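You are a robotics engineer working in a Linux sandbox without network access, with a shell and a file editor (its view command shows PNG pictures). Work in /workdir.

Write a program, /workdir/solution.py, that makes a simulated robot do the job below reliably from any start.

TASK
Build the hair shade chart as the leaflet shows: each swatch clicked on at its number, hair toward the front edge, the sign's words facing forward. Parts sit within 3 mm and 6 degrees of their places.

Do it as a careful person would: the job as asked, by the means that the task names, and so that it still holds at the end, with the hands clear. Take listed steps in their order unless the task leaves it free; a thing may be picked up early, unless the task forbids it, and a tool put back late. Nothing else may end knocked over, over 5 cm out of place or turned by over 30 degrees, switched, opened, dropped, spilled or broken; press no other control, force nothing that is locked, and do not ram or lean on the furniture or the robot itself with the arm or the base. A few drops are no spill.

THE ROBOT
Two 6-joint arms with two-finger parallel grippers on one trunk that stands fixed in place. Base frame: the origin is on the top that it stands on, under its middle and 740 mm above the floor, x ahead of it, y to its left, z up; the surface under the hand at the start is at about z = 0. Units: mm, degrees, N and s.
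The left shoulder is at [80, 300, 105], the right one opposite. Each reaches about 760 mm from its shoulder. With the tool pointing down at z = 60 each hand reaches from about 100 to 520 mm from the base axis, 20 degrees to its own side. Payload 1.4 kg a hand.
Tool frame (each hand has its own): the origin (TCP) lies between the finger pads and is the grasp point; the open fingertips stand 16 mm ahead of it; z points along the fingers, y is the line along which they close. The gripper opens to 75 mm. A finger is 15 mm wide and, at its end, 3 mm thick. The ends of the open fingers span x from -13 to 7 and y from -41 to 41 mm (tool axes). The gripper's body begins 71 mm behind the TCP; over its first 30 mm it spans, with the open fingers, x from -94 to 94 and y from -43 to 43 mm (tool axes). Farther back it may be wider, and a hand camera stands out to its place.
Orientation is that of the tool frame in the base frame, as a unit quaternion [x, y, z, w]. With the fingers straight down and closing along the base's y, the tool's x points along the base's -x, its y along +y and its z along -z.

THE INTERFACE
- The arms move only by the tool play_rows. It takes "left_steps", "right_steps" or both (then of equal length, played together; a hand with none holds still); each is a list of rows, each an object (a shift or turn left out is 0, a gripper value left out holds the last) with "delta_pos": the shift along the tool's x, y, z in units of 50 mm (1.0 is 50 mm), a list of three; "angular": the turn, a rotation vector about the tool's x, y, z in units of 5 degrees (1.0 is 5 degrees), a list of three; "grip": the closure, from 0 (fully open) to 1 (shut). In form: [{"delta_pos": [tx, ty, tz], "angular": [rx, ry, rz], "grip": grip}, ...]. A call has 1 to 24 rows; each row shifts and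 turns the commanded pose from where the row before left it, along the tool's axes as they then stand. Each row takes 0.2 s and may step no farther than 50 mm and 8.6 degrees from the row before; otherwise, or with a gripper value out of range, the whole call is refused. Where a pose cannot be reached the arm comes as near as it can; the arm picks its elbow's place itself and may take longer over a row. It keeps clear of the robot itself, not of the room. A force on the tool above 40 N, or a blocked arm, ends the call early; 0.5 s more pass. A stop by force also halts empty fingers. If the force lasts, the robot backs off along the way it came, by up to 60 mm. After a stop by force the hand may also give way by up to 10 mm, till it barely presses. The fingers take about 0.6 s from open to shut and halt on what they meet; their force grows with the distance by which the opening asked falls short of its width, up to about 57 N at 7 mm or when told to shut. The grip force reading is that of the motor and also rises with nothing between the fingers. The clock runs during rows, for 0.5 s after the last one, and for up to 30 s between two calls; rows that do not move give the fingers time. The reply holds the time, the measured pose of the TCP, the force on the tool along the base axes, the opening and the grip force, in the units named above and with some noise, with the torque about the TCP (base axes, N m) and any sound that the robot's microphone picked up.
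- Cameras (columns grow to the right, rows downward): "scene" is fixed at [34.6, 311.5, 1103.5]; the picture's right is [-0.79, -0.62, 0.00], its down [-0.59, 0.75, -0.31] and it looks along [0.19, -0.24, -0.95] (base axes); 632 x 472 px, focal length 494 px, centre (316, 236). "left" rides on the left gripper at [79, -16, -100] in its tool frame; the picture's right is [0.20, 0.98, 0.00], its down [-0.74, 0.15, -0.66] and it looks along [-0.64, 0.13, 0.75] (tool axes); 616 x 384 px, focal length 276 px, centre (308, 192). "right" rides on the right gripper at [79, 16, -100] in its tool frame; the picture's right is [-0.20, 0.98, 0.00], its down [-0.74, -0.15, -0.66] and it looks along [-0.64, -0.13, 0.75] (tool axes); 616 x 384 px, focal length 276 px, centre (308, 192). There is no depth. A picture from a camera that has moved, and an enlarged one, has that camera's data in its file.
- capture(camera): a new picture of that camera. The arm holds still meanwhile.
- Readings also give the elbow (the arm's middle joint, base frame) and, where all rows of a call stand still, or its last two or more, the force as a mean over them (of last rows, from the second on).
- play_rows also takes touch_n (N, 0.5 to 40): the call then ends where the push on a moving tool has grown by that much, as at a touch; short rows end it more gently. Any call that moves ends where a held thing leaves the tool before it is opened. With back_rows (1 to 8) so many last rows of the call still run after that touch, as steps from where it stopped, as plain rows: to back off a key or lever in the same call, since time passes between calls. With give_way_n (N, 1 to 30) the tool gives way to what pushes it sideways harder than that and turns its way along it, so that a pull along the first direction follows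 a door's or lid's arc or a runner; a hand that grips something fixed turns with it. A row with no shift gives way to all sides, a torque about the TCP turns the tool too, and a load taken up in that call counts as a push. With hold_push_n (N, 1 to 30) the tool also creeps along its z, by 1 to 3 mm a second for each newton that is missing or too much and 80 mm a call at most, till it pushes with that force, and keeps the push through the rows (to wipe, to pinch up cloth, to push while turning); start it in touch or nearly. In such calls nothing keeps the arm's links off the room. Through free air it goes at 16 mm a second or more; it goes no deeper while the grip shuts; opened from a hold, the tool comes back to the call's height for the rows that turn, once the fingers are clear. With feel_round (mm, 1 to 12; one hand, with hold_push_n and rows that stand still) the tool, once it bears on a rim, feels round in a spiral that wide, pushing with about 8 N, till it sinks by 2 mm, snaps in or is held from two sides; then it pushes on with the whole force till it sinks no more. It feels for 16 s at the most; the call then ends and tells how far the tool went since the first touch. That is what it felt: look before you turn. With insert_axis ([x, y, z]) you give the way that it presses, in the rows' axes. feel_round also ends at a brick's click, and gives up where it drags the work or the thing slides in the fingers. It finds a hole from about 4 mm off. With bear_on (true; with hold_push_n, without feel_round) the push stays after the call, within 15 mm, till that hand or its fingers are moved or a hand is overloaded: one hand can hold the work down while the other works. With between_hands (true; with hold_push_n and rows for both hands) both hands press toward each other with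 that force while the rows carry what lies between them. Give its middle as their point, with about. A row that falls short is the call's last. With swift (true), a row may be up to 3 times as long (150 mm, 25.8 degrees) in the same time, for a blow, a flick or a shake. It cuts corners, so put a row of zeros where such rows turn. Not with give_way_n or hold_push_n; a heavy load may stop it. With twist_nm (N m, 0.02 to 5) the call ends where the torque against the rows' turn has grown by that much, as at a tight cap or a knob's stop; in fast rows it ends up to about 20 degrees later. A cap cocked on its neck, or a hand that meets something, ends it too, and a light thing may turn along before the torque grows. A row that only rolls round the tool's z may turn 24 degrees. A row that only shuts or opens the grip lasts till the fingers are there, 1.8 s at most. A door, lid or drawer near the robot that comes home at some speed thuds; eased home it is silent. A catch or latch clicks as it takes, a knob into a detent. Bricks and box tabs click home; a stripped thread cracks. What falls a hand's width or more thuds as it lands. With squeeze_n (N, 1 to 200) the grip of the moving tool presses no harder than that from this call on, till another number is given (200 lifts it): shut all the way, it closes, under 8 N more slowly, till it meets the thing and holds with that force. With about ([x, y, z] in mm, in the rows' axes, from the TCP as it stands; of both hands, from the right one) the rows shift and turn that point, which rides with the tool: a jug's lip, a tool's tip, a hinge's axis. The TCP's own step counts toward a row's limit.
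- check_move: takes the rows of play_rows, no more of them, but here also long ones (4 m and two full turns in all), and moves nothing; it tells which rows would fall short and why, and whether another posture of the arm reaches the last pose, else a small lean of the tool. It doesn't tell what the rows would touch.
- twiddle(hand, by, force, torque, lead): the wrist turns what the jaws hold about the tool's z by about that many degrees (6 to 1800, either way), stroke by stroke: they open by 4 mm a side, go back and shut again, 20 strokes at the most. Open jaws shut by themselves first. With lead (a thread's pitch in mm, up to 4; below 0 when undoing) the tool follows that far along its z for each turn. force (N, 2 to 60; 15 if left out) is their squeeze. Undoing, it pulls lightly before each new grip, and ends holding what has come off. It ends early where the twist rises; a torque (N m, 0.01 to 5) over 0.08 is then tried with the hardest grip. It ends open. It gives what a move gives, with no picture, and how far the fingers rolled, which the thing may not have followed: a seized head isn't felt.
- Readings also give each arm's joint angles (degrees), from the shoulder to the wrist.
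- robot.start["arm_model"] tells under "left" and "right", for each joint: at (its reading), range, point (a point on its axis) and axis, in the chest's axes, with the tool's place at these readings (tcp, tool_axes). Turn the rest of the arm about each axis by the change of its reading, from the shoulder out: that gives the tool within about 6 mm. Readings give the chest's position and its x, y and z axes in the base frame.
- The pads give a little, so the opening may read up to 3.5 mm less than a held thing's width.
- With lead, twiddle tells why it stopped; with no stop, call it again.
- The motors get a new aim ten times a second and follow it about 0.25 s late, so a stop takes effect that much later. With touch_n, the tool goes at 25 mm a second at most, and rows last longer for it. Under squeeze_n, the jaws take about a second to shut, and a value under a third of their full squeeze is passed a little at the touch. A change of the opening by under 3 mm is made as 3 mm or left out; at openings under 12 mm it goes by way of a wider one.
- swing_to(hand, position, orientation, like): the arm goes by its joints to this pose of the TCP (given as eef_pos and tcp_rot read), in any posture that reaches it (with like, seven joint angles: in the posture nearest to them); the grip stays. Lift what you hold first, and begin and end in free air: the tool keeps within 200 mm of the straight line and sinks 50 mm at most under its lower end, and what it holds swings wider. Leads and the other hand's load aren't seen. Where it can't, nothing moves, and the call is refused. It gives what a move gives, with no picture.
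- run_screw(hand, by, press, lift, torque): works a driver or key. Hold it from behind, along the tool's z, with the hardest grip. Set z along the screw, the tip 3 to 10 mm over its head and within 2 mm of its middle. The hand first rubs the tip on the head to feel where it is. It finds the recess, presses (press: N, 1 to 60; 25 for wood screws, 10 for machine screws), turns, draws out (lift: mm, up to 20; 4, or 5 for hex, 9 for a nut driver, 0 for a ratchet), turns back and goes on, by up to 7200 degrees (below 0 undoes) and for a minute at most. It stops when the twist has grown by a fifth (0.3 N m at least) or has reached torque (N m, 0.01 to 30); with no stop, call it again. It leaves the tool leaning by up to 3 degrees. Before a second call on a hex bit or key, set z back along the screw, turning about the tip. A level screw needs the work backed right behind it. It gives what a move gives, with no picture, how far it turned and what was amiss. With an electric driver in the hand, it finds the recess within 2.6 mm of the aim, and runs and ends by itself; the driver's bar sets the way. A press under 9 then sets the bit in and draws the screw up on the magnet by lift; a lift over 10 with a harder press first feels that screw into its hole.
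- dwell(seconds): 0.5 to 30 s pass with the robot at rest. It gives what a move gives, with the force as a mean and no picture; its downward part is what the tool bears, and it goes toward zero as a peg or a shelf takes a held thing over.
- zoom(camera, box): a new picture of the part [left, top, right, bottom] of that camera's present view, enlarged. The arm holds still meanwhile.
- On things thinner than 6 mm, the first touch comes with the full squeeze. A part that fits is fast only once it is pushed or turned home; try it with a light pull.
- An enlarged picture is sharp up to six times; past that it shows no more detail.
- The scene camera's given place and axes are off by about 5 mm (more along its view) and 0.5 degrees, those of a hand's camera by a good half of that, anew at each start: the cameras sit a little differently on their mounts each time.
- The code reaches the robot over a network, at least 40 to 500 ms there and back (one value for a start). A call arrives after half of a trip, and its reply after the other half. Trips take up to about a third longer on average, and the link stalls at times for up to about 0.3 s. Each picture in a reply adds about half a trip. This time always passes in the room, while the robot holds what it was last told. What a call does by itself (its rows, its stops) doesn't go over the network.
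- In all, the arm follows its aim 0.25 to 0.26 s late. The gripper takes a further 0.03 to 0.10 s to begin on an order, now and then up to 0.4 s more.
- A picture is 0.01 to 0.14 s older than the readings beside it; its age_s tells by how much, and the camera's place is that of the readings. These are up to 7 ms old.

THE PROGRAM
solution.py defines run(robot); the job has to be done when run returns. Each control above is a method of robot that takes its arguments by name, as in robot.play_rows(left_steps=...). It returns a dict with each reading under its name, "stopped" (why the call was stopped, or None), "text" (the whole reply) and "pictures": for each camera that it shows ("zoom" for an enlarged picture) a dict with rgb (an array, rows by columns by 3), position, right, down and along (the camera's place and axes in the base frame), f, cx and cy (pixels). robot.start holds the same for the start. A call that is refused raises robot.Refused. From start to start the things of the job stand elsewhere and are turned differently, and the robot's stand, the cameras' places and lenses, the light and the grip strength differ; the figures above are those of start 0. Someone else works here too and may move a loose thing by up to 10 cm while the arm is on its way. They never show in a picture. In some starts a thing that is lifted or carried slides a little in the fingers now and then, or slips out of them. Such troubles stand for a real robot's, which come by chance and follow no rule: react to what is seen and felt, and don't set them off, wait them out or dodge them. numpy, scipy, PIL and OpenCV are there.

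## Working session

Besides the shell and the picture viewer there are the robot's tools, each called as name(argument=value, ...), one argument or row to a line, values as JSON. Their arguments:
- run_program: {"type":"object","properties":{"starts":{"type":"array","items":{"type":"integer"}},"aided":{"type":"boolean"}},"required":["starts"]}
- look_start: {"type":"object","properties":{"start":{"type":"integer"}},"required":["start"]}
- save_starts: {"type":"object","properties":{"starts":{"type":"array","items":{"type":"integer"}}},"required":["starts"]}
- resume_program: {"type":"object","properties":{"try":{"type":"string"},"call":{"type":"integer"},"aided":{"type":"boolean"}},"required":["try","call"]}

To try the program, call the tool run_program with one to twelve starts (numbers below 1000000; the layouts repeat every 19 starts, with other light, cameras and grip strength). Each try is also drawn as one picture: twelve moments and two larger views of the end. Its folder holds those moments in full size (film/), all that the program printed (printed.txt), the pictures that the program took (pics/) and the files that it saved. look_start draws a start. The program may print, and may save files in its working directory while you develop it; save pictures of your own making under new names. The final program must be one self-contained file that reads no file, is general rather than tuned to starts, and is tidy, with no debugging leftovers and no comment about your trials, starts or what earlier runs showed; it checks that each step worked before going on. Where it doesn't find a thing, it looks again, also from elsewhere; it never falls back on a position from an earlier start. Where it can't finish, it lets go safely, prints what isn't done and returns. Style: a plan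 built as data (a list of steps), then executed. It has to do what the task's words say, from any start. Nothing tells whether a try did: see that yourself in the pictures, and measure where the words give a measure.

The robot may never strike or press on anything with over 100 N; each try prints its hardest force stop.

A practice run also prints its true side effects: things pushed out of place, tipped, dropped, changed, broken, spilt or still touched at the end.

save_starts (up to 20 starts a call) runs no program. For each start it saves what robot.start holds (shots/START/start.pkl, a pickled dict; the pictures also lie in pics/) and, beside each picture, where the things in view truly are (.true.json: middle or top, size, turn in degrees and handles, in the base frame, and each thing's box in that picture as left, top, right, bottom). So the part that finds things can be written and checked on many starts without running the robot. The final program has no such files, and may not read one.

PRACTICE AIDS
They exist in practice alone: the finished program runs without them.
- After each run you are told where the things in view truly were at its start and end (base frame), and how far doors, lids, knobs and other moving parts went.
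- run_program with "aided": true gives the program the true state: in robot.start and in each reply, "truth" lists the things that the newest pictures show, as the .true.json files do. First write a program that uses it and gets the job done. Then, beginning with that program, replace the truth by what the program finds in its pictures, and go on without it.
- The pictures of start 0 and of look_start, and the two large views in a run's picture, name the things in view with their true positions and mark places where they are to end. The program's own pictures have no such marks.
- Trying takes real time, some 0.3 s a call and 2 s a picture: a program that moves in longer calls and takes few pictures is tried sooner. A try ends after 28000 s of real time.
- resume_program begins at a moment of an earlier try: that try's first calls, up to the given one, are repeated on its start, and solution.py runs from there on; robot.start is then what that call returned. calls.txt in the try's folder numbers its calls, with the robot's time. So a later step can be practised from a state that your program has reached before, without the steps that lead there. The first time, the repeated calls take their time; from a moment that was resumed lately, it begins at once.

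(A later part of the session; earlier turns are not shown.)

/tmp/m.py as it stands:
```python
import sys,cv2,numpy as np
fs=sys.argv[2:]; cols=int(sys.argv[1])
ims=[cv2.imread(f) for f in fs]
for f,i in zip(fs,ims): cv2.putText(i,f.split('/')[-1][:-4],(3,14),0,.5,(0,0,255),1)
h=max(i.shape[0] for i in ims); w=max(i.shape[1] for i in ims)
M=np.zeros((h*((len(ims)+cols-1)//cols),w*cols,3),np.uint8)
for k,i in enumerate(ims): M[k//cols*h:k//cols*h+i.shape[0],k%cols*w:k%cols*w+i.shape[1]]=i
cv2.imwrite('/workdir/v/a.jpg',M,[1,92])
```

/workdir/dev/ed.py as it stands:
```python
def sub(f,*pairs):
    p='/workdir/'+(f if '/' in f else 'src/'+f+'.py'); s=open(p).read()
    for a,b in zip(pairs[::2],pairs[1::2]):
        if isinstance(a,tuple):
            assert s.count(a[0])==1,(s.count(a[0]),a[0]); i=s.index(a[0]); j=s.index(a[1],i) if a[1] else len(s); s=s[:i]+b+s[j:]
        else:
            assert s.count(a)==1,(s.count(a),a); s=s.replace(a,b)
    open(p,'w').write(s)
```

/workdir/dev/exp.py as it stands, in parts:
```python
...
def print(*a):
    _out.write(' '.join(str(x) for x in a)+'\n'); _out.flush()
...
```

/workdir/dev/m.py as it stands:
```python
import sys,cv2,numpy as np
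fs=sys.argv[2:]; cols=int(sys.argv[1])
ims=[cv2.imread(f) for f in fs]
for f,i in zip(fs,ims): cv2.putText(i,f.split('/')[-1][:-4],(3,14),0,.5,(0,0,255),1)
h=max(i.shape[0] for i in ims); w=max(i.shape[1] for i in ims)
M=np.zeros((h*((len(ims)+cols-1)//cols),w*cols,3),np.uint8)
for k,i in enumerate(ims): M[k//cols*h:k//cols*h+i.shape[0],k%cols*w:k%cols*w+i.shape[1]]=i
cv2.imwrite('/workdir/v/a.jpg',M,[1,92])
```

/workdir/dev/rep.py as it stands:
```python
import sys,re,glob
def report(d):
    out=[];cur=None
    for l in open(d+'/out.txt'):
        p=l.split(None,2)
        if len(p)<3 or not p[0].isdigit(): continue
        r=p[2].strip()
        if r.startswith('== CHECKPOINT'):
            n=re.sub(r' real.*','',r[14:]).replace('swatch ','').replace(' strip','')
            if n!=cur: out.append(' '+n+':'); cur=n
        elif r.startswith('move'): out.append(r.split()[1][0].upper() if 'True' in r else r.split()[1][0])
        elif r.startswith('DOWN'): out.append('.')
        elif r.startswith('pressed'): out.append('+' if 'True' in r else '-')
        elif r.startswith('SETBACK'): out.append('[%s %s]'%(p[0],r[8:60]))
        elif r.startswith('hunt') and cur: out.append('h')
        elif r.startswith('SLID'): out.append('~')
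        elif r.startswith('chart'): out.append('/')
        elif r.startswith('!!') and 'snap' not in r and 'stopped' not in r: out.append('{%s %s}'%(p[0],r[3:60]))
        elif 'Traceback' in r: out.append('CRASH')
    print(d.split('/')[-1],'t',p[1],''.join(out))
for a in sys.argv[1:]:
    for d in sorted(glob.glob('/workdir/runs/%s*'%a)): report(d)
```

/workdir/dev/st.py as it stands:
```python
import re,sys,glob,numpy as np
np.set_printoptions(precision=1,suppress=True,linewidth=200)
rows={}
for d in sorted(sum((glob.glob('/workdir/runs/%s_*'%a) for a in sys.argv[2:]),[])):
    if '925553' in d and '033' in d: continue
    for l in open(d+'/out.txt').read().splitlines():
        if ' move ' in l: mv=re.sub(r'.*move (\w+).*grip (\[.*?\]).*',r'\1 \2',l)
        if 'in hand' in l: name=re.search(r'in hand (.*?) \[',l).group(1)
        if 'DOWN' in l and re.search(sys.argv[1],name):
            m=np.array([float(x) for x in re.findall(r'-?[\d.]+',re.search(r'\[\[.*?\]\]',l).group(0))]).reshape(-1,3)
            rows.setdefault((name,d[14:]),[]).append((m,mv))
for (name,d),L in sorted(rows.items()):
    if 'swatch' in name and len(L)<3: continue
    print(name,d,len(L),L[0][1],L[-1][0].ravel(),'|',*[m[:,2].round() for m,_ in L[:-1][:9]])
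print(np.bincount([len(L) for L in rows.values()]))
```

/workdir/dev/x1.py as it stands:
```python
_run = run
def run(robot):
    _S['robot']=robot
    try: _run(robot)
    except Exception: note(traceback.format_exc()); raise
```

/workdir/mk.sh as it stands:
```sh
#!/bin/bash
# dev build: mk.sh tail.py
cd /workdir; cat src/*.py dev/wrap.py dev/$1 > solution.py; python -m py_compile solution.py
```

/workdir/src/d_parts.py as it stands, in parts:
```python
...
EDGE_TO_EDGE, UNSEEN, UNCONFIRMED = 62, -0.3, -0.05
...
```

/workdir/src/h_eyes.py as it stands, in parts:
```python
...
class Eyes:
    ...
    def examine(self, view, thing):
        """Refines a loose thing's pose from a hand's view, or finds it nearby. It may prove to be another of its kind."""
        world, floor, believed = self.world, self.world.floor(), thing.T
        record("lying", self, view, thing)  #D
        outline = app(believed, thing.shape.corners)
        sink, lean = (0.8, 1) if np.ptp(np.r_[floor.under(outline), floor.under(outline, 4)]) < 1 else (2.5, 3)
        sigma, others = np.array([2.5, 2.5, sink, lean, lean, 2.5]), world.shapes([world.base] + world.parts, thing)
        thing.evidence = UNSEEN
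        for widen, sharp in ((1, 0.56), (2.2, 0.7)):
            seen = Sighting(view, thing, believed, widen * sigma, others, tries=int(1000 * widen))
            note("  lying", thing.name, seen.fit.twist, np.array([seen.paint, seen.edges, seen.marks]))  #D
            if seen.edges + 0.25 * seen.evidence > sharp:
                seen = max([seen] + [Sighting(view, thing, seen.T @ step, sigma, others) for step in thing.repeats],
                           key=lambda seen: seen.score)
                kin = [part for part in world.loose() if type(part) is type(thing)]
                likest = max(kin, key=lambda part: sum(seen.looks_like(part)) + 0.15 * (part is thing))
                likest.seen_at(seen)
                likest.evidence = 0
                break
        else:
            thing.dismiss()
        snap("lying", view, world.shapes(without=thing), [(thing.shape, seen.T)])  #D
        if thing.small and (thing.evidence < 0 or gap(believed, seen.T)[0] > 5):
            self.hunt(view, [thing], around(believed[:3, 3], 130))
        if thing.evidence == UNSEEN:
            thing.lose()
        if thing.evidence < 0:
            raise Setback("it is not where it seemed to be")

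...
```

View /workdir/v/a.jpg

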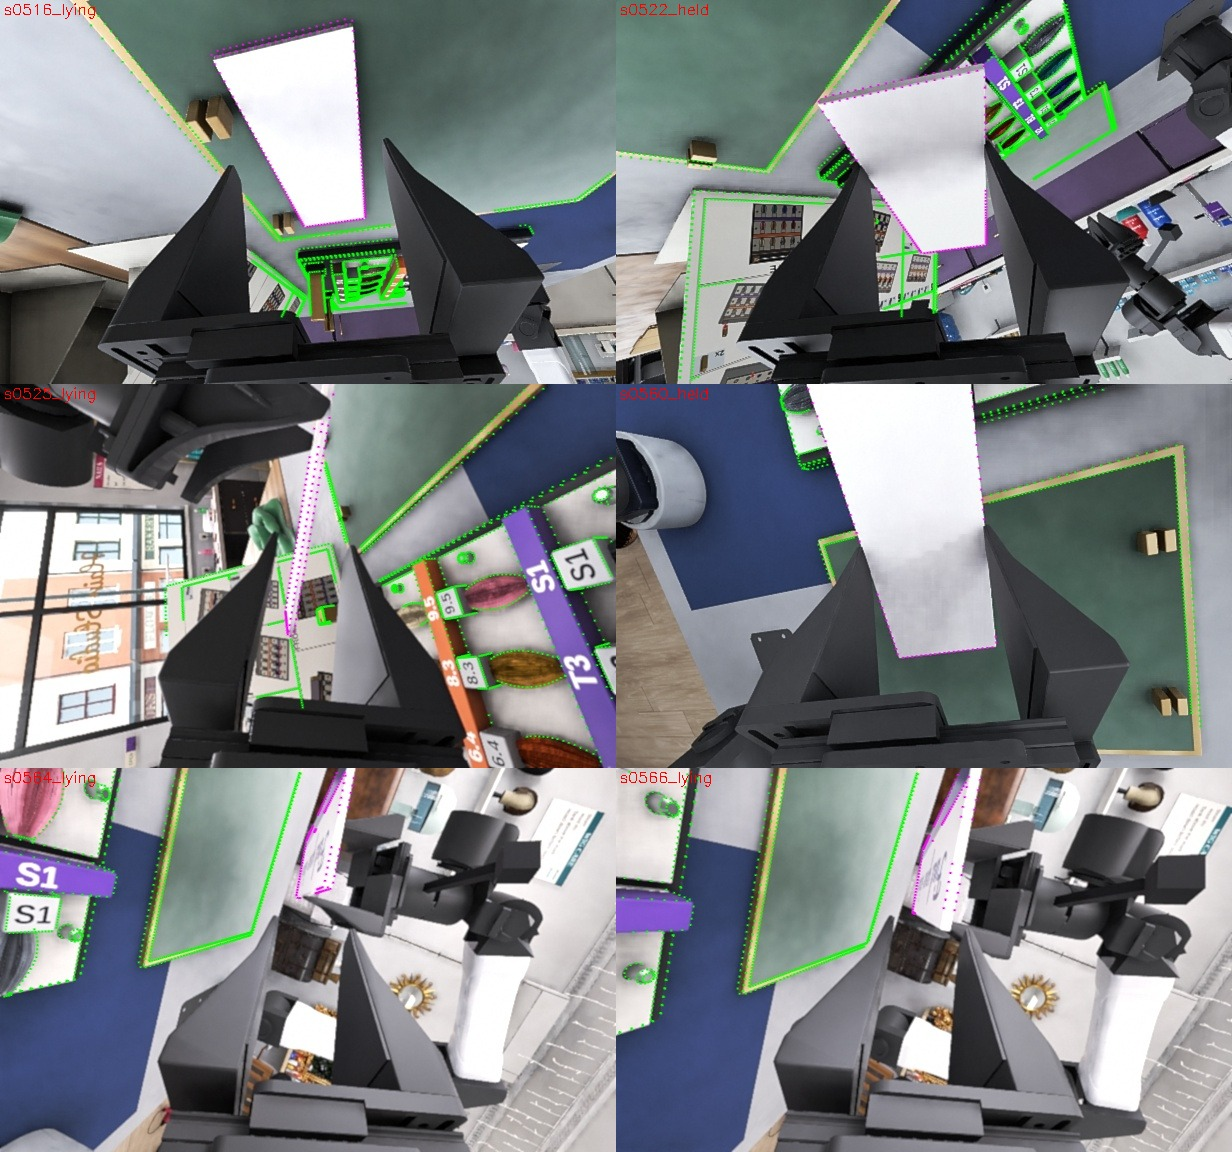

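```bash
cd /workdir && python3 dev/st.py swatch 031 032 034 035 | cut -c1-150; grep -h "SETBACK stopped" -B0 runs/03[1-5]_*/out.txt | cut -c1-80 | head -30; for d in runs/03[1-5]_*; do awk '/CHECKPOINT/{c=$5" "$6} /SETBACK stopped/{print FILENAME, c}' $d/out.txt; done
```

```text
swatch 1.0 032_start166 3 right [ 0.5 0. -0.87] [0.5 0.2 1. ] | [3.] [3.]
swatch 1.0 035_start408954 3 left [ 0.26 0. -0.97] [0.  0.4 1. ] | [4.] [4.]
swatch 5.6 034_start375417 8 right [ 0.38 0. -0.92] [-2.2  1.2  1.4] | [5.] [5.] [5.] [5.] [4.] [5.] [5.]
swatch 5.6 035_start30016 4 right [ 0.38 0. -0.92] [-0.8  0.7  0.6] | [4.] [4.] [4.]
swatch 6.4 032_start159 4 right [ 0.38 0. -0.92] [0.  0.9 0.8] | [4.] [4.] [4.]
swatch 6.4 035_start408954 3 right [ 0.26 0. -0.97] [0.5 0.3 1.1] | [3.] [4.]
swatch 7.0 031_start151 4 right [ 0.26 0. -0.97] [-0.3  0.8  0.4] | [3.] [4.] [4.]
swatch 7.0 035_start995931 4 right [ 0.26 0. -0.97] [-0.1  0.4  2. ] | [4.] [4.] [3.]
swatch 9.5 035_start30016 4 right [ 0.26 0. -0.97] [-0.8 -0.3  1.8] | [4.] [4.] [5.]
swatch V2 032_start166 10 right [-0.13 0. -0.99] [-1.1  0.4  2. ] | [3.] [3.] [3.] [5.] [3.] [6.] [3.] [5.] [3.]
swatch V2 035_start408954 4 right [ 0.38 0. -0.92] [0.1 0.9 0.8] | [4.] [3.] [4.]
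[  0 252  25   3   6   0   0   0   1   0   1]
61 154 SETBACK stopped in row 5 (left hand): the held thing left the tool; the c
--
78 192 SETBACK stopped in row 5 (left hand): the held thing left the tool; the c
--
403 971 SETBACK stopped in row 4 (right hand): the held thing left the tool; the
--
429 1041 SETBACK stopped in row 16 (right hand): the held thing left the tool; t
--
513 1193 SETBACK stopped in row 5 (right hand): the held thing left the tool; th
--
412 882 SETBACK stopped in row 13 (right hand): the held thing left the tool; th
--
502 1679 SETBACK stopped in row 5 (left hand): the held thing left the tool; the
--
1415 4421 SETBACK stopped in row 14 (left hand): the held thing left the tool; t
--
488 1325 SETBACK stopped in row 5 (right hand): the held thing left the tool; th
--
566 1509 SETBACK stopped in row 5 (right hand): the held thing left the tool; th
--
61 168 SETBACK stopped in row 7 (left hand): the held thing left the tool; the c
--
538 1098 SETBACK stopped in row 5 (right hand): the held thing left the tool; th
--
494 1062 SETBACK stopped in row 7 (right hand): the held thing left the tool; th
runs/031_start150/out.txt warm strip
runs/031_start151/out.txt fashion strip
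runs/032_start157/out.txt left post
runs/032_start157/out.txt left post
runs/033_start319963/out.txt left post
runs/033_start861643/out.txt swatch V2
runs/033_start925553/out.txt fashion strip
runs/033_start925553/out.txt fashion strip
runs/034_start925553/out.txt right post
runs/034_start925553/out.txt sign real
runs/035_start30016/out.txt warm strip
runs/035_start408954/out.txt sign real
runs/035_start943297/out.txt sign real
```

```bash
cd /workdir && cat > /tmp/e.py <<'EOF'
exec(open('/workdir/dev/ed.py').read())
sub('h_eyes', '''        thing.evidence = UNSEEN
        for widen, sharp in ((1, 0.56), (2.2, 0.7)):''', '''        thing.evidence, held_out = UNSEEN, any(arm.held is thing for arm in self.arms)
        for widen, sharp in ((1, 0.44 if held_out else 0.56), (2.2, 0.7)):''')
EOF
python3 /tmp/e.py; ./mk.sh x1.py; cp -r src keep/src_036; python3 -c "
import random
random.seed(36)
for L in (0,1,2,3,7,9,12,13,14,16,5,6):
    s=random.randrange(1000,52000)*19+L; print(s,end=', ')"
```

```text
428279, 91676, 44956, 373220, 116857, 19503, 644739, 799723, 238730, 327367, 354469, 928536, 
```

run_program(
  starts=[428279,91676,44956,373220,116857,19503],
)

```text
start 428279: the program ran to its end; ended at 988 s after 494 calls; force stops 0; side effects: none; picture: runs/036_start428279/film.png
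truly, at the start (base frame, mm): chart base middle [346.0, 61.0, 15.0], turned -88.0 degrees; sign post middle [451.0, -373.0, 41.0], turned 137.0 degrees; sign post middle [295.0, -406.0, 35.0], turned -128.0 degrees; chart sign middle [470.0, -240.0, 37.0], turned -90.0 degrees; fashion shade strip middle [338.0, 381.0, 16.0], turned -89.0 degrees; natural shade strip middle [230.0, 380.0, 16.0], turned -89.0 degrees; warm shade strip middle [516.0, 453.0, 15.0], turned 54.0 degrees; hair swatch middle [299.0, -291.0, 14.0], turned -90.0 degrees; hair swatch middle [385.0, -238.0, 14.0], turned -90.0 degrees; hair swatch middle [213.0, -185.0, 14.0], turned -90.0 degrees; hair swatch middle [299.0, -132.0, 14.0], turned -90.0 degrees; hair swatch middle [414.0, -130.0, 14.0], turned 31.0 degrees; hair swatch middle [213.0, -291.0, 14.0], turned -90.0 degrees; hair swatch middle [299.0, -185.0, 14.0], turned -90.0 degrees; hair swatch middle [299.0, -238.0, 14.0], turned -90.0 degrees; hair swatch middle [213.0, -238.0, 14.0], turned -90.0 degrees
truly, at the end (base frame, mm): chart base middle [346.0, 61.0, 15.0], turned -88.0 degrees; sign post middle [476.0, -36.0, 51.0], turned 92.0 degrees; sign post middle [471.0, 164.0, 51.0], turned -88.0 degrees; chart sign middle [474.0, 64.0, 63.0], turned -88.0 degrees; fashion shade strip middle [242.0, 57.0, 26.0], turned -88.0 degrees; natural shade strip middle [410.0, 63.0, 26.0], turned -88.0 degrees; warm shade strip middle [326.0, 60.0, 26.0], turned -88.0 degrees; hair swatch middle [400.0, 141.0, 29.0], turned -88.0 degrees; hair swatch middle [402.0, 90.0, 29.0], turned -90.0 degrees; hair swatch middle [403.0, 37.0, 29.0], turned -89.0 degrees; hair swatch middle [405.0, -15.0, 29.0], turned -89.0 degrees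; hair swatch middle [316.0, 138.0, 29.0], turned -88.0 degrees; hair swatch middle [318.0, 86.0, 29.0], turned -88.0 degrees; hair swatch middle [319.0, 34.0, 29.0], turned -89.0 degrees; hair swatch middle [320.0, -18.0, 29.0], turned -88.0 degrees; hair swatch middle [232.0, 134.0, 29.0], turned -86.0 degrees
The shade chart is built.

start 91676: the program ran to its end; ended at 1139 s after 517 calls; force stops 0; side effects: none; picture: runs/036_start91676/film.png
truly, at the start (base frame, mm): chart base middle [339.0, 110.0, 15.0], turned -87.0 degrees; sign post middle [536.0, -249.0, 9.0], turned -89.0 degrees; sign post middle [435.0, -304.0, 41.0], turned 99.0 degrees; chart sign middle [466.0, -200.0, 37.0], turned -93.0 degrees; fashion shade strip middle [335.0, 430.0, 16.0], turned -90.0 degrees; natural shade strip middle [227.0, 430.0, 16.0], turned -90.0 degrees; warm shade strip middle [485.0, 483.0, 17.0], turned -101.0 degrees; hair swatch middle [292.0, -241.0, 14.0], turned -93.0 degrees; hair swatch middle [381.0, -193.0, 14.0], turned -93.0 degrees; hair swatch middle [212.0, -130.0, 14.0], turned -93.0 degrees; hair swatch middle [301.0, -82.0, 14.0], turned -93.0 degrees; hair swatch middle [387.0, -87.0, 14.0], turned -93.0 degrees; hair swatch middle [206.0, -235.0, 14.0], turned -93.0 degrees; hair swatch middle [298.0, -135.0, 14.0], turned -93.0 degrees; hair swatch middle [295.0, -188.0, 14.0], turned -93.0 degrees; hair swatch middle [209.0, -183.0, 14.0], turned -93.0 degrees
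truly, at the end (base frame, mm): chart base middle [339.0, 110.0, 15.0], turned -87.0 degrees; sign post middle [473.0, 18.0, 51.0], turned 93.0 degrees; sign post middle [461.0, 217.0, 51.0], turned -86.0 degrees; chart sign middle [467.0, 119.0, 63.0], turned -87.0 degrees; fashion shade strip middle [236.0, 103.0, 26.0], turned -87.0 degrees; natural shade strip middle [403.0, 113.0, 26.0], turned -87.0 degrees; warm shade strip middle [319.0, 109.0, 26.0], turned -87.0 degrees; hair swatch middle [391.0, 190.0, 29.0], turned -85.0 degrees; hair swatch middle [394.0, 139.0, 29.0], turned -86.0 degrees; hair swatch middle [397.0, 87.0, 29.0], turned -86.0 degrees; hair swatch middle [400.0, 35.0, 29.0], turned -87.0 degrees; hair swatch middle [307.0, 186.0, 29.0], turned -85.0 degrees; hair swatch middle [310.0, 135.0, 29.0], turned -86.0 degrees; hair swatch middle [313.0, 83.0, 29.0], turned -86.0 degrees; hair swatch middle [317.0, 31.0, 29.0], turned -86.0 degrees; hair swatch middle [224.0, 182.0, 29.0], turned -89.0 degrees
The shade chart is built.

start 44956: the program ran to its end; ended at 1186 s after 515 calls; force stops 0; side effects: none; picture: runs/036_start44956/film.png
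truly, at the start (base frame, mm): chart base middle [330.0, 70.0, 15.0], turned -90.0 degrees; sign post middle [539.0, -335.0, 9.0], turned -57.0 degrees; sign post middle [330.0, -373.0, 41.0], turned 97.0 degrees; chart sign middle [470.0, -240.0, 37.0], turned -90.0 degrees; fashion shade strip middle [332.0, 336.0, 16.0], turned 95.0 degrees; natural shade strip middle [227.0, 380.0, 16.0], turned -90.0 degrees; warm shade strip middle [443.0, 380.0, 16.0], turned -90.0 degrees; hair swatch middle [299.0, -291.0, 14.0], turned -90.0 degrees; hair swatch middle [385.0, -238.0, 14.0], turned -90.0 degrees; hair swatch middle [213.0, -185.0, 14.0], turned -90.0 degrees; hair swatch middle [299.0, -132.0, 14.0], turned -90.0 degrees; hair swatch middle [385.0, -132.0, 14.0], turned -90.0 degrees; hair swatch middle [213.0, -291.0, 14.0], turned -90.0 degrees; hair swatch middle [299.0, -185.0, 14.0], turned -90.0 degrees; hair swatch middle [299.0, -238.0, 14.0], turned -90.0 degrees; hair swatch middle [213.0, -238.0, 14.0], turned -90.0 degrees
truly, at the end (base frame, mm): chart base middle [330.0, 70.0, 15.0], turned -90.0 degrees; sign post middle [458.0, -30.0, 51.0], turned 90.0 degrees; sign post middle [458.0, 170.0, 51.0], turned -90.0 degrees; chart sign middle [458.0, 71.0, 63.0], turned -90.0 degrees; fashion shade strip middle [225.0, 69.0, 26.0], turned -90.0 degrees; natural shade strip middle [394.0, 70.0, 26.0], turned -90.0 degrees; warm shade strip middle [310.0, 70.0, 26.0], turned -90.0 degrees; hair swatch middle [387.0, 147.0, 29.0], turned -89.0 degrees; hair swatch middle [387.0, 95.0, 29.0], turned -89.0 degrees; hair swatch middle [387.0, 43.0, 29.0], turned -89.0 degrees; hair swatch middle [387.0, -8.0, 29.0], turned -91.0 degrees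; hair swatch middle [303.0, 149.0, 29.0], turned -90.0 degrees; hair swatch middle [303.0, 97.0, 29.0], turned -91.0 degrees; hair swatch middle [303.0, 44.0, 29.0], turned -90.0 degrees; hair swatch middle [303.0, -8.0, 29.0], turned -90.0 degrees; hair swatch middle [218.0, 148.0, 29.0], turned -92.0 degrees
The shade chart is built.

start 373220: the program ran to its end; ended at 1140 s after 508 calls; force stops 0; side effects: none; picture: runs/036_start373220/film.png
truly, at the start (base frame, mm): chart base middle [341.0, 93.0, 15.0], turned -91.0 degrees; sign post middle [378.0, -404.0, 35.0], turned 65.0 degrees; sign post middle [431.0, -414.0, 35.0], turned 96.0 degrees; chart sign middle [470.0, -240.0, 37.0], turned -90.0 degrees; fashion shade strip middle [335.0, 380.0, 16.0], turned -90.0 degrees; natural shade strip middle [227.0, 380.0, 16.0], turned -90.0 degrees; warm shade strip middle [517.0, 445.0, 15.0], turned 120.0 degrees; hair swatch middle [299.0, -291.0, 14.0], turned -90.0 degrees; hair swatch middle [385.0, -238.0, 14.0], turned -90.0 degrees; hair swatch middle [213.0, -185.0, 14.0], turned -90.0 degrees; hair swatch middle [299.0, -132.0, 14.0], turned -90.0 degrees; hair swatch middle [385.0, -132.0, 14.0], turned -90.0 degrees; hair swatch middle [213.0, -291.0, 14.0], turned -90.0 degrees; hair swatch middle [299.0, -185.0, 14.0], turned -90.0 degrees; hair swatch middle [299.0, -238.0, 14.0], turned -90.0 degrees; hair swatch middle [213.0, -238.0, 14.0], turned -90.0 degrees
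truly, at the end (base frame, mm): chart base middle [341.0, 93.0, 15.0], turned -91.0 degrees; sign post middle [467.0, -9.0, 51.0], turned 89.0 degrees; sign post middle [470.0, 191.0, 51.0], turned -91.0 degrees; chart sign middle [468.0, 90.0, 63.0], turned -91.0 degrees; fashion shade strip middle [237.0, 94.0, 26.0], turned -91.0 degrees; natural shade strip middle [404.0, 92.0, 26.0], turned -91.0 degrees; warm shade strip middle [321.0, 94.0, 26.0], turned -91.0 degrees; hair swatch middle [398.0, 170.0, 29.0], turned -90.0 degrees; hair swatch middle [397.0, 118.0, 29.0], turned -90.0 degrees; hair swatch middle [397.0, 66.0, 29.0], turned -91.0 degrees; hair swatch middle [396.0, 14.0, 29.0], turned -91.0 degrees; hair swatch middle [315.0, 171.0, 29.0], turned -90.0 degrees; hair swatch middle [314.0, 120.0, 29.0], turned -91.0 degrees; hair swatch middle [313.0, 68.0, 29.0], turned -91.0 degrees; hair swatch middle [312.0, 15.0, 29.0], turned -90.0 degrees; hair swatch middle [231.0, 172.0, 29.0], turned -90.0 degrees
The shade chart is built.

start 116857: the program ran to its end; ended at 1286 s after 554 calls; force stops 0; side effects: none; picture: runs/036_start116857/film.png
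truly, at the start (base frame, mm): chart base middle [348.0, 92.0, 15.0], turned -91.0 degrees; sign post middle [331.0, -414.0, 9.0], turned -77.0 degrees; sign post middle [314.0, -337.0, 41.0], turned 12.0 degrees; chart sign middle [470.0, -240.0, 37.0], turned -90.0 degrees; fashion shade strip middle [335.0, 380.0, 16.0], turned -90.0 degrees; natural shade strip middle [227.0, 380.0, 16.0], turned -90.0 degrees; warm shade strip middle [443.0, 380.0, 16.0], turned -90.0 degrees; hair swatch middle [299.0, -291.0, 14.0], turned -90.0 degrees; hair swatch middle [385.0, -238.0, 14.0], turned -90.0 degrees; hair swatch middle [213.0, -185.0, 14.0], turned -90.0 degrees; hair swatch middle [299.0, -132.0, 14.0], turned -90.0 degrees; hair swatch middle [379.0, -129.0, 14.0], turned -2.0 degrees; hair swatch middle [221.0, -302.0, 14.0], turned 12.0 degrees; hair swatch middle [299.0, -185.0, 14.0], turned -90.0 degrees; hair swatch middle [287.0, -230.0, 14.0], turned -104.0 degrees; hair swatch middle [213.0, -238.0, 14.0], turned -90.0 degrees
truly, at the end (base frame, mm): chart base middle [348.0, 92.0, 15.0], turned -91.0 degrees; sign post middle [474.0, -11.0, 51.0], turned 89.0 degrees; sign post middle [478.0, 189.0, 51.0], turned -91.0 degrees; chart sign middle [476.0, 88.0, 63.0], turned -91.0 degrees; fashion shade strip middle [244.0, 93.0, 26.0], turned -91.0 degrees; natural shade strip middle [412.0, 90.0, 26.0], turned -91.0 degrees; warm shade strip middle [328.0, 92.0, 26.0], turned -91.0 degrees; hair swatch middle [407.0, 168.0, 29.0], turned -91.0 degrees; hair swatch middle [405.0, 116.0, 29.0], turned -91.0 degrees; hair swatch middle [404.0, 64.0, 29.0], turned -92.0 degrees; hair swatch middle [403.0, 11.0, 29.0], turned -90.0 degrees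; hair swatch middle [322.0, 170.0, 29.0], turned -91.0 degrees; hair swatch middle [321.0, 119.0, 29.0], turned -92.0 degrees; hair swatch middle [320.0, 67.0, 29.0], turned -92.0 degrees; hair swatch middle [319.0, 14.0, 29.0], turned -91.0 degrees; hair swatch middle [238.0, 171.0, 29.0], turned -91.0 degrees
Setback: stopped in row 1 (right hand): the held thing left the tool; the commanded pose is now the measured one
The shade chart is built.

start 19503: the program ran to its end; ended at 1281 s after 580 calls; force stops 0; side effects: none; picture: runs/036_start19503/film.png
truly, at the start (base frame, mm): chart base middle [295.0, 102.0, 15.0], turned -91.0 degrees; sign post middle [392.0, -221.0, 41.0], turned 139.0 degrees; chart sign middle [420.0, -190.0, 37.0], turned -90.0 degrees; fashion shade strip middle [285.0, 430.0, 16.0], turned -90.0 degrees; natural shade strip middle [177.0, 430.0, 16.0], turned -90.0 degrees; warm shade strip middle [393.0, 430.0, 16.0], turned -90.0 degrees; hair swatch middle [240.0, -263.0, 14.0], turned -44.0 degrees; hair swatch middle [335.0, -188.0, 14.0], turned -90.0 degrees; hair swatch middle [163.0, -135.0, 14.0], turned -90.0 degrees; hair swatch middle [249.0, -82.0, 14.0], turned -90.0 degrees; hair swatch middle [343.0, -83.0, 14.0], turned -127.0 degrees; hair swatch middle [166.0, -242.0, 14.0], turned 67.0 degrees; hair swatch middle [249.0, -135.0, 14.0], turned -90.0 degrees; hair swatch middle [249.0, -188.0, 14.0], turned -90.0 degrees; hair swatch middle [163.0, -188.0, 14.0], turned -90.0 degrees; hair swatch middle [335.0, -241.0, 14.0], turned -90.0 degrees
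truly, at the end (base frame, mm): chart base middle [295.0, 102.0, 15.0], turned -91.0 degrees; sign post middle [425.0, 198.0, 51.0], turned -92.0 degrees; sign post middle [420.0, -2.0, 51.0], turned 89.0 degrees; chart sign middle [423.0, 98.0, 63.0], turned -91.0 degrees; fashion shade strip middle [191.0, 105.0, 26.0], turned -91.0 degrees; natural shade strip middle [359.0, 100.0, 26.0], turned -91.0 degrees; warm shade strip middle [275.0, 101.0, 26.0], turned -91.0 degrees; hair swatch middle [353.0, 178.0, 29.0], turned -91.0 degrees; hair swatch middle [352.0, 126.0, 29.0], turned -92.0 degrees; hair swatch middle [351.0, 74.0, 29.0], turned -92.0 degrees; hair swatch middle [350.0, 22.0, 29.0], turned -92.0 degrees; hair swatch middle [269.0, 180.0, 29.0], turned -93.0 degrees; hair swatch middle [268.0, 128.0, 29.0], turned -92.0 degrees; hair swatch middle [267.0, 76.0, 29.0], turned -92.0 degrees; hair swatch middle [266.0, 24.0, 29.0], turned -91.0 degrees; hair swatch middle [185.0, 183.0, 29.0], turned -91.0 degrees
Setback: it is not where it seemed to be
Setback: the hand is held up
The shade chart is built.
```

```bash
cd /workdir; python3 dev/rep.py 036 2>&1 | cut -c1-520; grep -h ROUTE runs/036_*/out.txt | cut -c1-200; grep -B9 SETBACK runs/036_start19503/out.txt | cut -c1-170; grep "post" runs/036_start19503/out.txt | head -12 | cut -c1-150
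```

```text
036_start116857 t 1286  natural:L. warm:L. fashion:L./ 1.0:rrL.+ 4.0:rL. 7.0:R.+ 10.0:R.+/ 5.6:rL.+ 6.4:R.+ 8.3:R.+ 9.5:R.+/ V2:rL.+ B1:R..+ T3:R.+ S1:R.+/ left post:L. right post:r[436 stopped in row 1 (right hand): the held thing left t]/hrrrR./ sign:R../ end:
036_start19503 t 1281  natural:L. warm:L. fashion:L[71 it is not where it seemed to be]/hL./ 1.0:rlL.+ 4.0:rR.+ 7.0:R.+ 10.0:R.+/ 5.6:L.+ 6.4:rrR. 8.3:R.+ 9.5:R.+/ V2:rL.+ B1:R.+ T3:R.+ S1:R.+/ left post:rL~~.hll~L[468 the hand is held up]/lL. right post:rR./ sign:R../ end:
036_start373220 t 1140  natural:L. warm:L. fashion:L./ 1.0:rL.+ 4.0:rL.+ 7.0:R.+ 10.0:R.+/ 5.6:rL.+ 6.4:rR.+ 8.3:R.+ 9.5:R.+/ V2:rL.+ B1:R.+ T3:R.+ S1:R.+/ left post:rL. right post:R./ sign:R../ end:
036_start428279 t 988  natural:L. warm:L. fashion:L./ 1.0:rL.+ 4.0:R.+ 7.0:R.+ 10.0:R./ 5.6:rL.+ 6.4:rR.+ 8.3:RhR.+ 9.5:R.+/ V2:rR.+ B1:R.+ T3:R.+ S1:R./ left post:rL. right post:R./ sign:R../ end:
036_start44956 t 1186  natural:L. warm:L. fashion:L./ 1.0:rhrL.+ 4.0:R.+ 7.0:R.+ 10.0:R.+/ 5.6:R.+ 6.4:rR.+ 8.3:R.+ 9.5:R.+/ V2:rR.+ B1:R.+ T3:L.+ S1:R.+/ left post:rL. right post:rrR./ sign:R../ end:
036_start91676 t 1139  natural:L. warm:L. fashion:L./ 1.0:rL.+ 4.0:rL.+ 7.0:L.+ 10.0:R.+/ 5.6:L.+ 6.4:rL.+ 8.3:R.+ 9.5:R.+/ V2:L.+ B1:R..+ T3:R.+ S1:R...+/ left post:rL. right post:rrL./ sign:R../ end:
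113 276    ROUTE None 2 [ 852.96 837.76 822.55 1622.82 1604.97 1581.21 1623.92 1617.31 1571.63 1533.77 1588.05 1546.54 1484.34] [ 132.8 77.21 102.63 316.11 -292.26 55.67]
252 559    ROUTE swatch 6.4 7 [72.76 57.79 42.82 41.38 26.11 51.48 41.71 0. 0. 0. 0. 0. 0. ] [ 151.32 -235.46 54.41 208.73 -387.54 35.48]
62 145    ROUTE warm strip 7 [157.14 141.77 126.28 97.17 64.8 6.31 110.2 0. 0. 0. 0. 0. 0. ] [488.97 469.45 62.64 358.4 66.85 69.42]
69 166   look left True [-0.12 0.04 -0.2 0.13 -0.06 0.18] sigma [1.13 1.15 1.1 0.3 0.33 0.31] 0.75 408
69 166   lying warm strip [-0.19 -0.23 -0.86 -0.2 0.52 -0.07] [0.56 0.75 0. ]
69 166   RESULT warm strip [-0.2 -0.25 -0.86 -0.21 0.51 -0.07]
69 166 == CHECKPOINT fashion strip real 274 cpu 54 rss 362
69 166  move left 0.17 True  [183.9 100.27 16. ] -2 0 grip [ 0. -0. -1.] [32.1 0. 12.5]
71 170   look left False [-1.78 -3.34 -0.84 -0.73 0.52 -0.51] sigma [2.51 2.52 1.9 0.55 0.55 0.51] 0.54 533
71 170   lying fashion strip [-0.26 -1.9 -0.25 -0.6 -0.02 -0.48] [0.23 0.42 0. ]
71 170   lying fashion strip [ -0.59 -21.22 -1.05 -0.71 1. -0.53] [0.2 0.73 0. ]
71 170   DISMISS fashion strip [279.05 426.42 6. ]
71 170 SETBACK it is not where it seemed to be
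--
462 1016   look left False [-1.76 -1.37 0.1 -0.03 0.07 -0.07] sigma [2.07 2.1 1.69 0.48 0.47 0.44] 0.89 169
462 1016   in hand left post [-0.62 1.24 1.6 -0.47 -0.81 0.12] [0.71 0.59 0. ]
462 1016   slid? left post [-0.07 1.8 9.77 -0.69 4.47 0.05] [ 0.76 0.72 -0. ]
462 1016   SLID
465 1022 == CHECKPOINT left post real 1628 cpu 173 rss 367
465 1022  move left 1.97 True  [418.09 193.45 16. ] -2 0 grip [ 0.71 0. -0.71] [ 0. 0. 54.]
467 1028   look left False [-3.06 -2.5 3.04 -1.9 -0.31 -1.55] sigma [2.24 2.35 2. 0.56 0.55 0.54] 0.71 372
467 1028   lying left post [ 0.38 1.17 0.5 -0.2 -0.03 -2.56] [0.5 0.94 0. ]
468 1032    settle [ 7.61 -1.66 -8.94 0.33 0.85 -0.29] [ 0.5 1.45 1.3 -3.36 0.72 0.47] [-0.1 0.02 -0.17 0.04 -0.05 0.06]
468 1032 SETBACK the hand is held up
13 14   hunt left post [ 383.35 -226.51 5.9 ] -130 0 [0.68 0.74 0.7 0.27]
13 14   hunt right post [ 162.83 -360.61 -0. ] 30 0 [0.84 0.83 0.16 0.25]
22 68   review left post [-0.04 0.08 -0. -0. 0. 0.17] [0.67 0.9 0.59 0.75] [ 383.35 -226.51 5.9 ]
22 68   review right post [-0.1 0.18 -0. -0. 0. -2.19] [0.74 0.85 0.35 0.99] [ 162.83 -360.61 -0. ]
24 72   review left post [ 0.11 0.07 -0. 0. 0. -1.11] [0.54 0.7 0.69 0.99] [ 383.31 -226.44 5.9 ]
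24 72   review right post [-0.08 -0.02 -0. -0. 0. 0.41] [0.68 0.79 0.26 0.99] [ 162.73 -360.43 -0. ]
83 186   confirm left post [ 0.05 -0.07 0. -0. 0. -0.09] [0.66 0.74 0.7 ]
83 186   confirm right post [ 0.1 -0.23 -0. -0. 0. 1.73] [0.84 0.83 0.16]
113 246   confirm left post [ 0.04 -0.07 0. -0. 0. -0.14] [0.66 0.74 0.7 ]
113 246   confirm right post [ 0.14 -0.25 0. -0. 0. 1.74] [0.84 0.83 0.16]
158 354  move right 1.26 False ASIDE left post [ 326. -400. 0.] -40 0 grip [ 0. 0.26 -0.97] [ 0. 0. 54.]
161 371   lying left post [-0.02 0.15 -0.01 0.22 0.04 -1.91] [0.92 0.75 0.7 ]
```

```bash
cd /workdir && d=runs/036_start19503; awk '$1>=425 && $1<=505' $d/out.txt | grep -v "confirm [swnf][waa]\|look"| cut -c1-170 | head -70; python3 dev/m.py 2 $(ls $d/s04[4-9]*_{lying,held}.jpg | sort | head -10)
```

```text
425 915    settle [-0.05 0.04 0.57 -0.08 -0.01 -0.1 ] [-0.02 -0.08 -0.04 0.05 0.04 0.1 ] [0. 0. 0. 0. 0. 0.]
426 916   width 17.3
429 922   in hand left post [ 0.43 -0.32 -0.62 -0.14 -0.14 -0.02] [0.53 0.9 0.7 ]
432 927 == CHECKPOINT left post real 1484 cpu 147 rss 367
432 927  move left 0.02 True  [418.09 193.45 16. ] -2 0 grip [ 0. 0.26 -0.97] [ 0. 0. 54.]
436 936   lying left post [-0.83 0.22 0.11 -0.16 0.18 0.72] [0.94 0.87 0.7 ]
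437 939    settle [ 0.24 -0.25 1.07 -0.06 0.04 -0.1 ] [-0.02 -0.12 -0.05 0.09 -0.03 -0.13] [0. 0. 0. 0. 0. 0.]
438 941   width 17.4
442 949   in hand left post [-0.4 0.01 0.56 -0.11 -0.04 -0.03] [0.48 0.59 0.32]
442 949   slid? left post [ 0.48 0.38 10.1 0.08 2.24 0.06] [0.47 0.61 0.7 ]
442 949   SLID
443 952    settle [ 0.35 2.03 2.01 -0.56 -0.21 0.23] [-0.09 -0.22 -0.16 -0.25 -0.06 0.01] [-0.01 -0.04 -0.02 0.03 -0.01 -0.05]
444 952   in hand left post [ 0.08 -0.25 0.2 -0.04 0.76 -0.07] [0.45 0.56 0.5 ]
444 952   slid? left post [-2.91 2.25 22.63 -0.81 -4.06 -0.14] [0.75 0.65 0.7 ]
444 952   SLID
444 952   aim [[ -2.77 13.17 -23.88]]
445 956    settle [ 0.72 1.07 1.4 -0.1 -0.17 0.1 ] [-0.19 0.03 -0.37 0.17 -0.16 -0.11] [-0.04 -0.12 -0.07 -0.06 -0.03 -0.04]
445 956   aim [[-1.09 -0.21 -1.6 ]]
446 961   DOWN [[ 0.77 -0.59 -3.92]] [-0.8 0.5 -0.2]
449 964   lying left post [ 1.05 -4.54 -3.76 5.81 0.93 0.92] [0. 0.31 0. ]
449 964   lying left post [ 1.81 -20.3 -9.46 13.22 -0.16 0.73] [0.15 0.61 0. ]
449 964   DISMISS left post [418.09 193.45 16. ]
449 964   hunt left post [424.05 99.36 25. ] 94 90 [0.57 0.99 0. 0.06]
449 964   RESULT left post [ 8.76 -93.87 9. -73.19 66.68 73.19]
449 964 == CHECKPOINT left post real 1545 cpu 153 rss 367
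449 964  move left 2.25 False  [326. 332. 5.9] -40 0 grip [ 0.87 0. -0.5 ] [ 0. 0. 54.]
452 978   lying left post [-0.13 -0.39 0.03 -0.38 0.24 -0.2 ] [0.85 0.71 0. ]
452 978 == CHECKPOINT left post real 1561 cpu 157 rss 367
452 978  move left 3.11 False  [193. 476. 15.] 180 90 grip [0.99 0. 0.13] [ 0. 0. 54.]
454 996   lying left post [-0.05 -0.2 -0.21 -0.01 -0.03 -0.07] [0.91 0.8 0. ]
455 999    settle [-1.63 0.61 -2.22 -0.28 -0.27 0.4 ] [-0.09 0.26 0.17 -0.03 0.07 0.26] [-0.11 -0.11 -0.25 -0. -0.09 -0.08]
456 1002    settle [-0.08 1.19 -0.85 -0.23 -0.19 0.07] [0.1 0.1 0.05 0.13 0.04 0.14] [-0.14 -0.02 -0.19 -0.01 -0.06 0.01]
457 1003   width 17.3
462 1016   in hand left post [-0.62 1.24 1.6 -0.47 -0.81 0.12] [0.71 0.59 0. ]
462 1016   slid? left post [-0.07 1.8 9.77 -0.69 4.47 0.05] [ 0.76 0.72 -0. ]
462 1016   SLID
465 1022 == CHECKPOINT left post real 1628 cpu 173 rss 367
465 1022  move left 1.97 True  [418.09 193.45 16. ] -2 0 grip [ 0.71 0. -0.71] [ 0. 0. 54.]
467 1028   lying left post [ 0.38 1.17 0.5 -0.2 -0.03 -2.56] [0.5 0.94 0. ]
468 1032    settle [ 7.61 -1.66 -8.94 0.33 0.85 -0.29] [ 0.5 1.45 1.3 -3.36 0.72 0.47] [-0.1 0.02 -0.17 0.04 -0.05 0.06]
468 1032 SETBACK the hand is held up
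482 1047   chart [ 0. -0. 0. -0. -0. 0.] 0.7 2821 [ 0. -0. 0. -0. -0. 0.] 0.7
482 1047   confirm left tray [-0.06 0. -0. -0. 0. -0. ] [0.69 0.86 0. ]
482 1047   confirm right tray [-0.73 0.43 0. -0. 0. -0.17] [0.54 0.82 0. ]
482 1047   confirm left post [-0.87 3.29 0. 0. 0. -0.01] [0.63 0.83 0.22]
482 1047   confirm right post [ 0.09 -0.23 -0. -0. 0. 1.64] [0.83 0.82 0.14]
482 1047   confirm sign [-0.82 -0.02 0. -0. -0. -0.17] [0.7 0.72 1.5 ]
484 1060 == CHECKPOINT left post real 1671 cpu 181 rss 384
484 1060  move left 2.18 False  [194. 476. 6.] 0 0 grip [ 0.87 0. -0.5 ] [ 0. 0. 54.]
487 1066   lying left post [ 0.4 0.13 -0.72 0.74 -0.48 -0.69] [0.63 0.62 0.35]
487 1066 == CHECKPOINT left post real 1681 cpu 185 rss 384
487 1066  move left 2.04 True  [418.09 193.46 16. ] -2 0 grip [ 0. -0.79 -0.61] [ 0. 0. 54.]
490 1078   lying left post [-0.07 -0.31 -0.46 0.69 -0.43 0.59] [0.69 0.91 0. ]
491 1081    settle [ 1.18 0.46 -0. 0.05 0.43 -0.12] [ 0.02 0.02 -0.14 -0.08 0.41 0.01] [0. 0. 0. 0. 0. 0.]
492 1082   width 17.4
497 1096   in hand left post [ 0.07 0.25 -0.39 0.12 -0.11 -0.34] [0.51 0.68 0. ]
498 1099    settle [ 3.72 -0.83 0.34 0.25 0.46 -0.13] [ 0.11 -0.33 -0.12 -0.01 -0.52 0.31] [ 0.01 0.01 -0.05 -0.03 0.21 0. ]
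499 1099   in hand left post [ 0.01 0.28 -0.28 0.06 -0.19 -0.27] [0.55 0.67 0. ]
499 1099   aim [[-0.47 0.91 -3.55]]
500 1105   DOWN [[ 0.64 -2.35 -0.46]] [-0.4 -0.2 2.3]
503 1108   lying left post [ 0.41 -3.9 -0.81 -1.48 -0.62 -1.07] [0.57 0.75 0.06]
503 1108   RESULT left post [ 0.92 -4.79 -0.8 -1.46 -0.66 -1.07]
503 1108 == CHECKPOINT right post real 1735 cpu 190 rss 384
503 1108  move right 1.48 False  [ 326. -304. 6.] -100 0 grip [ 0. 0. -1.] [ 0. 0. 54.]
```

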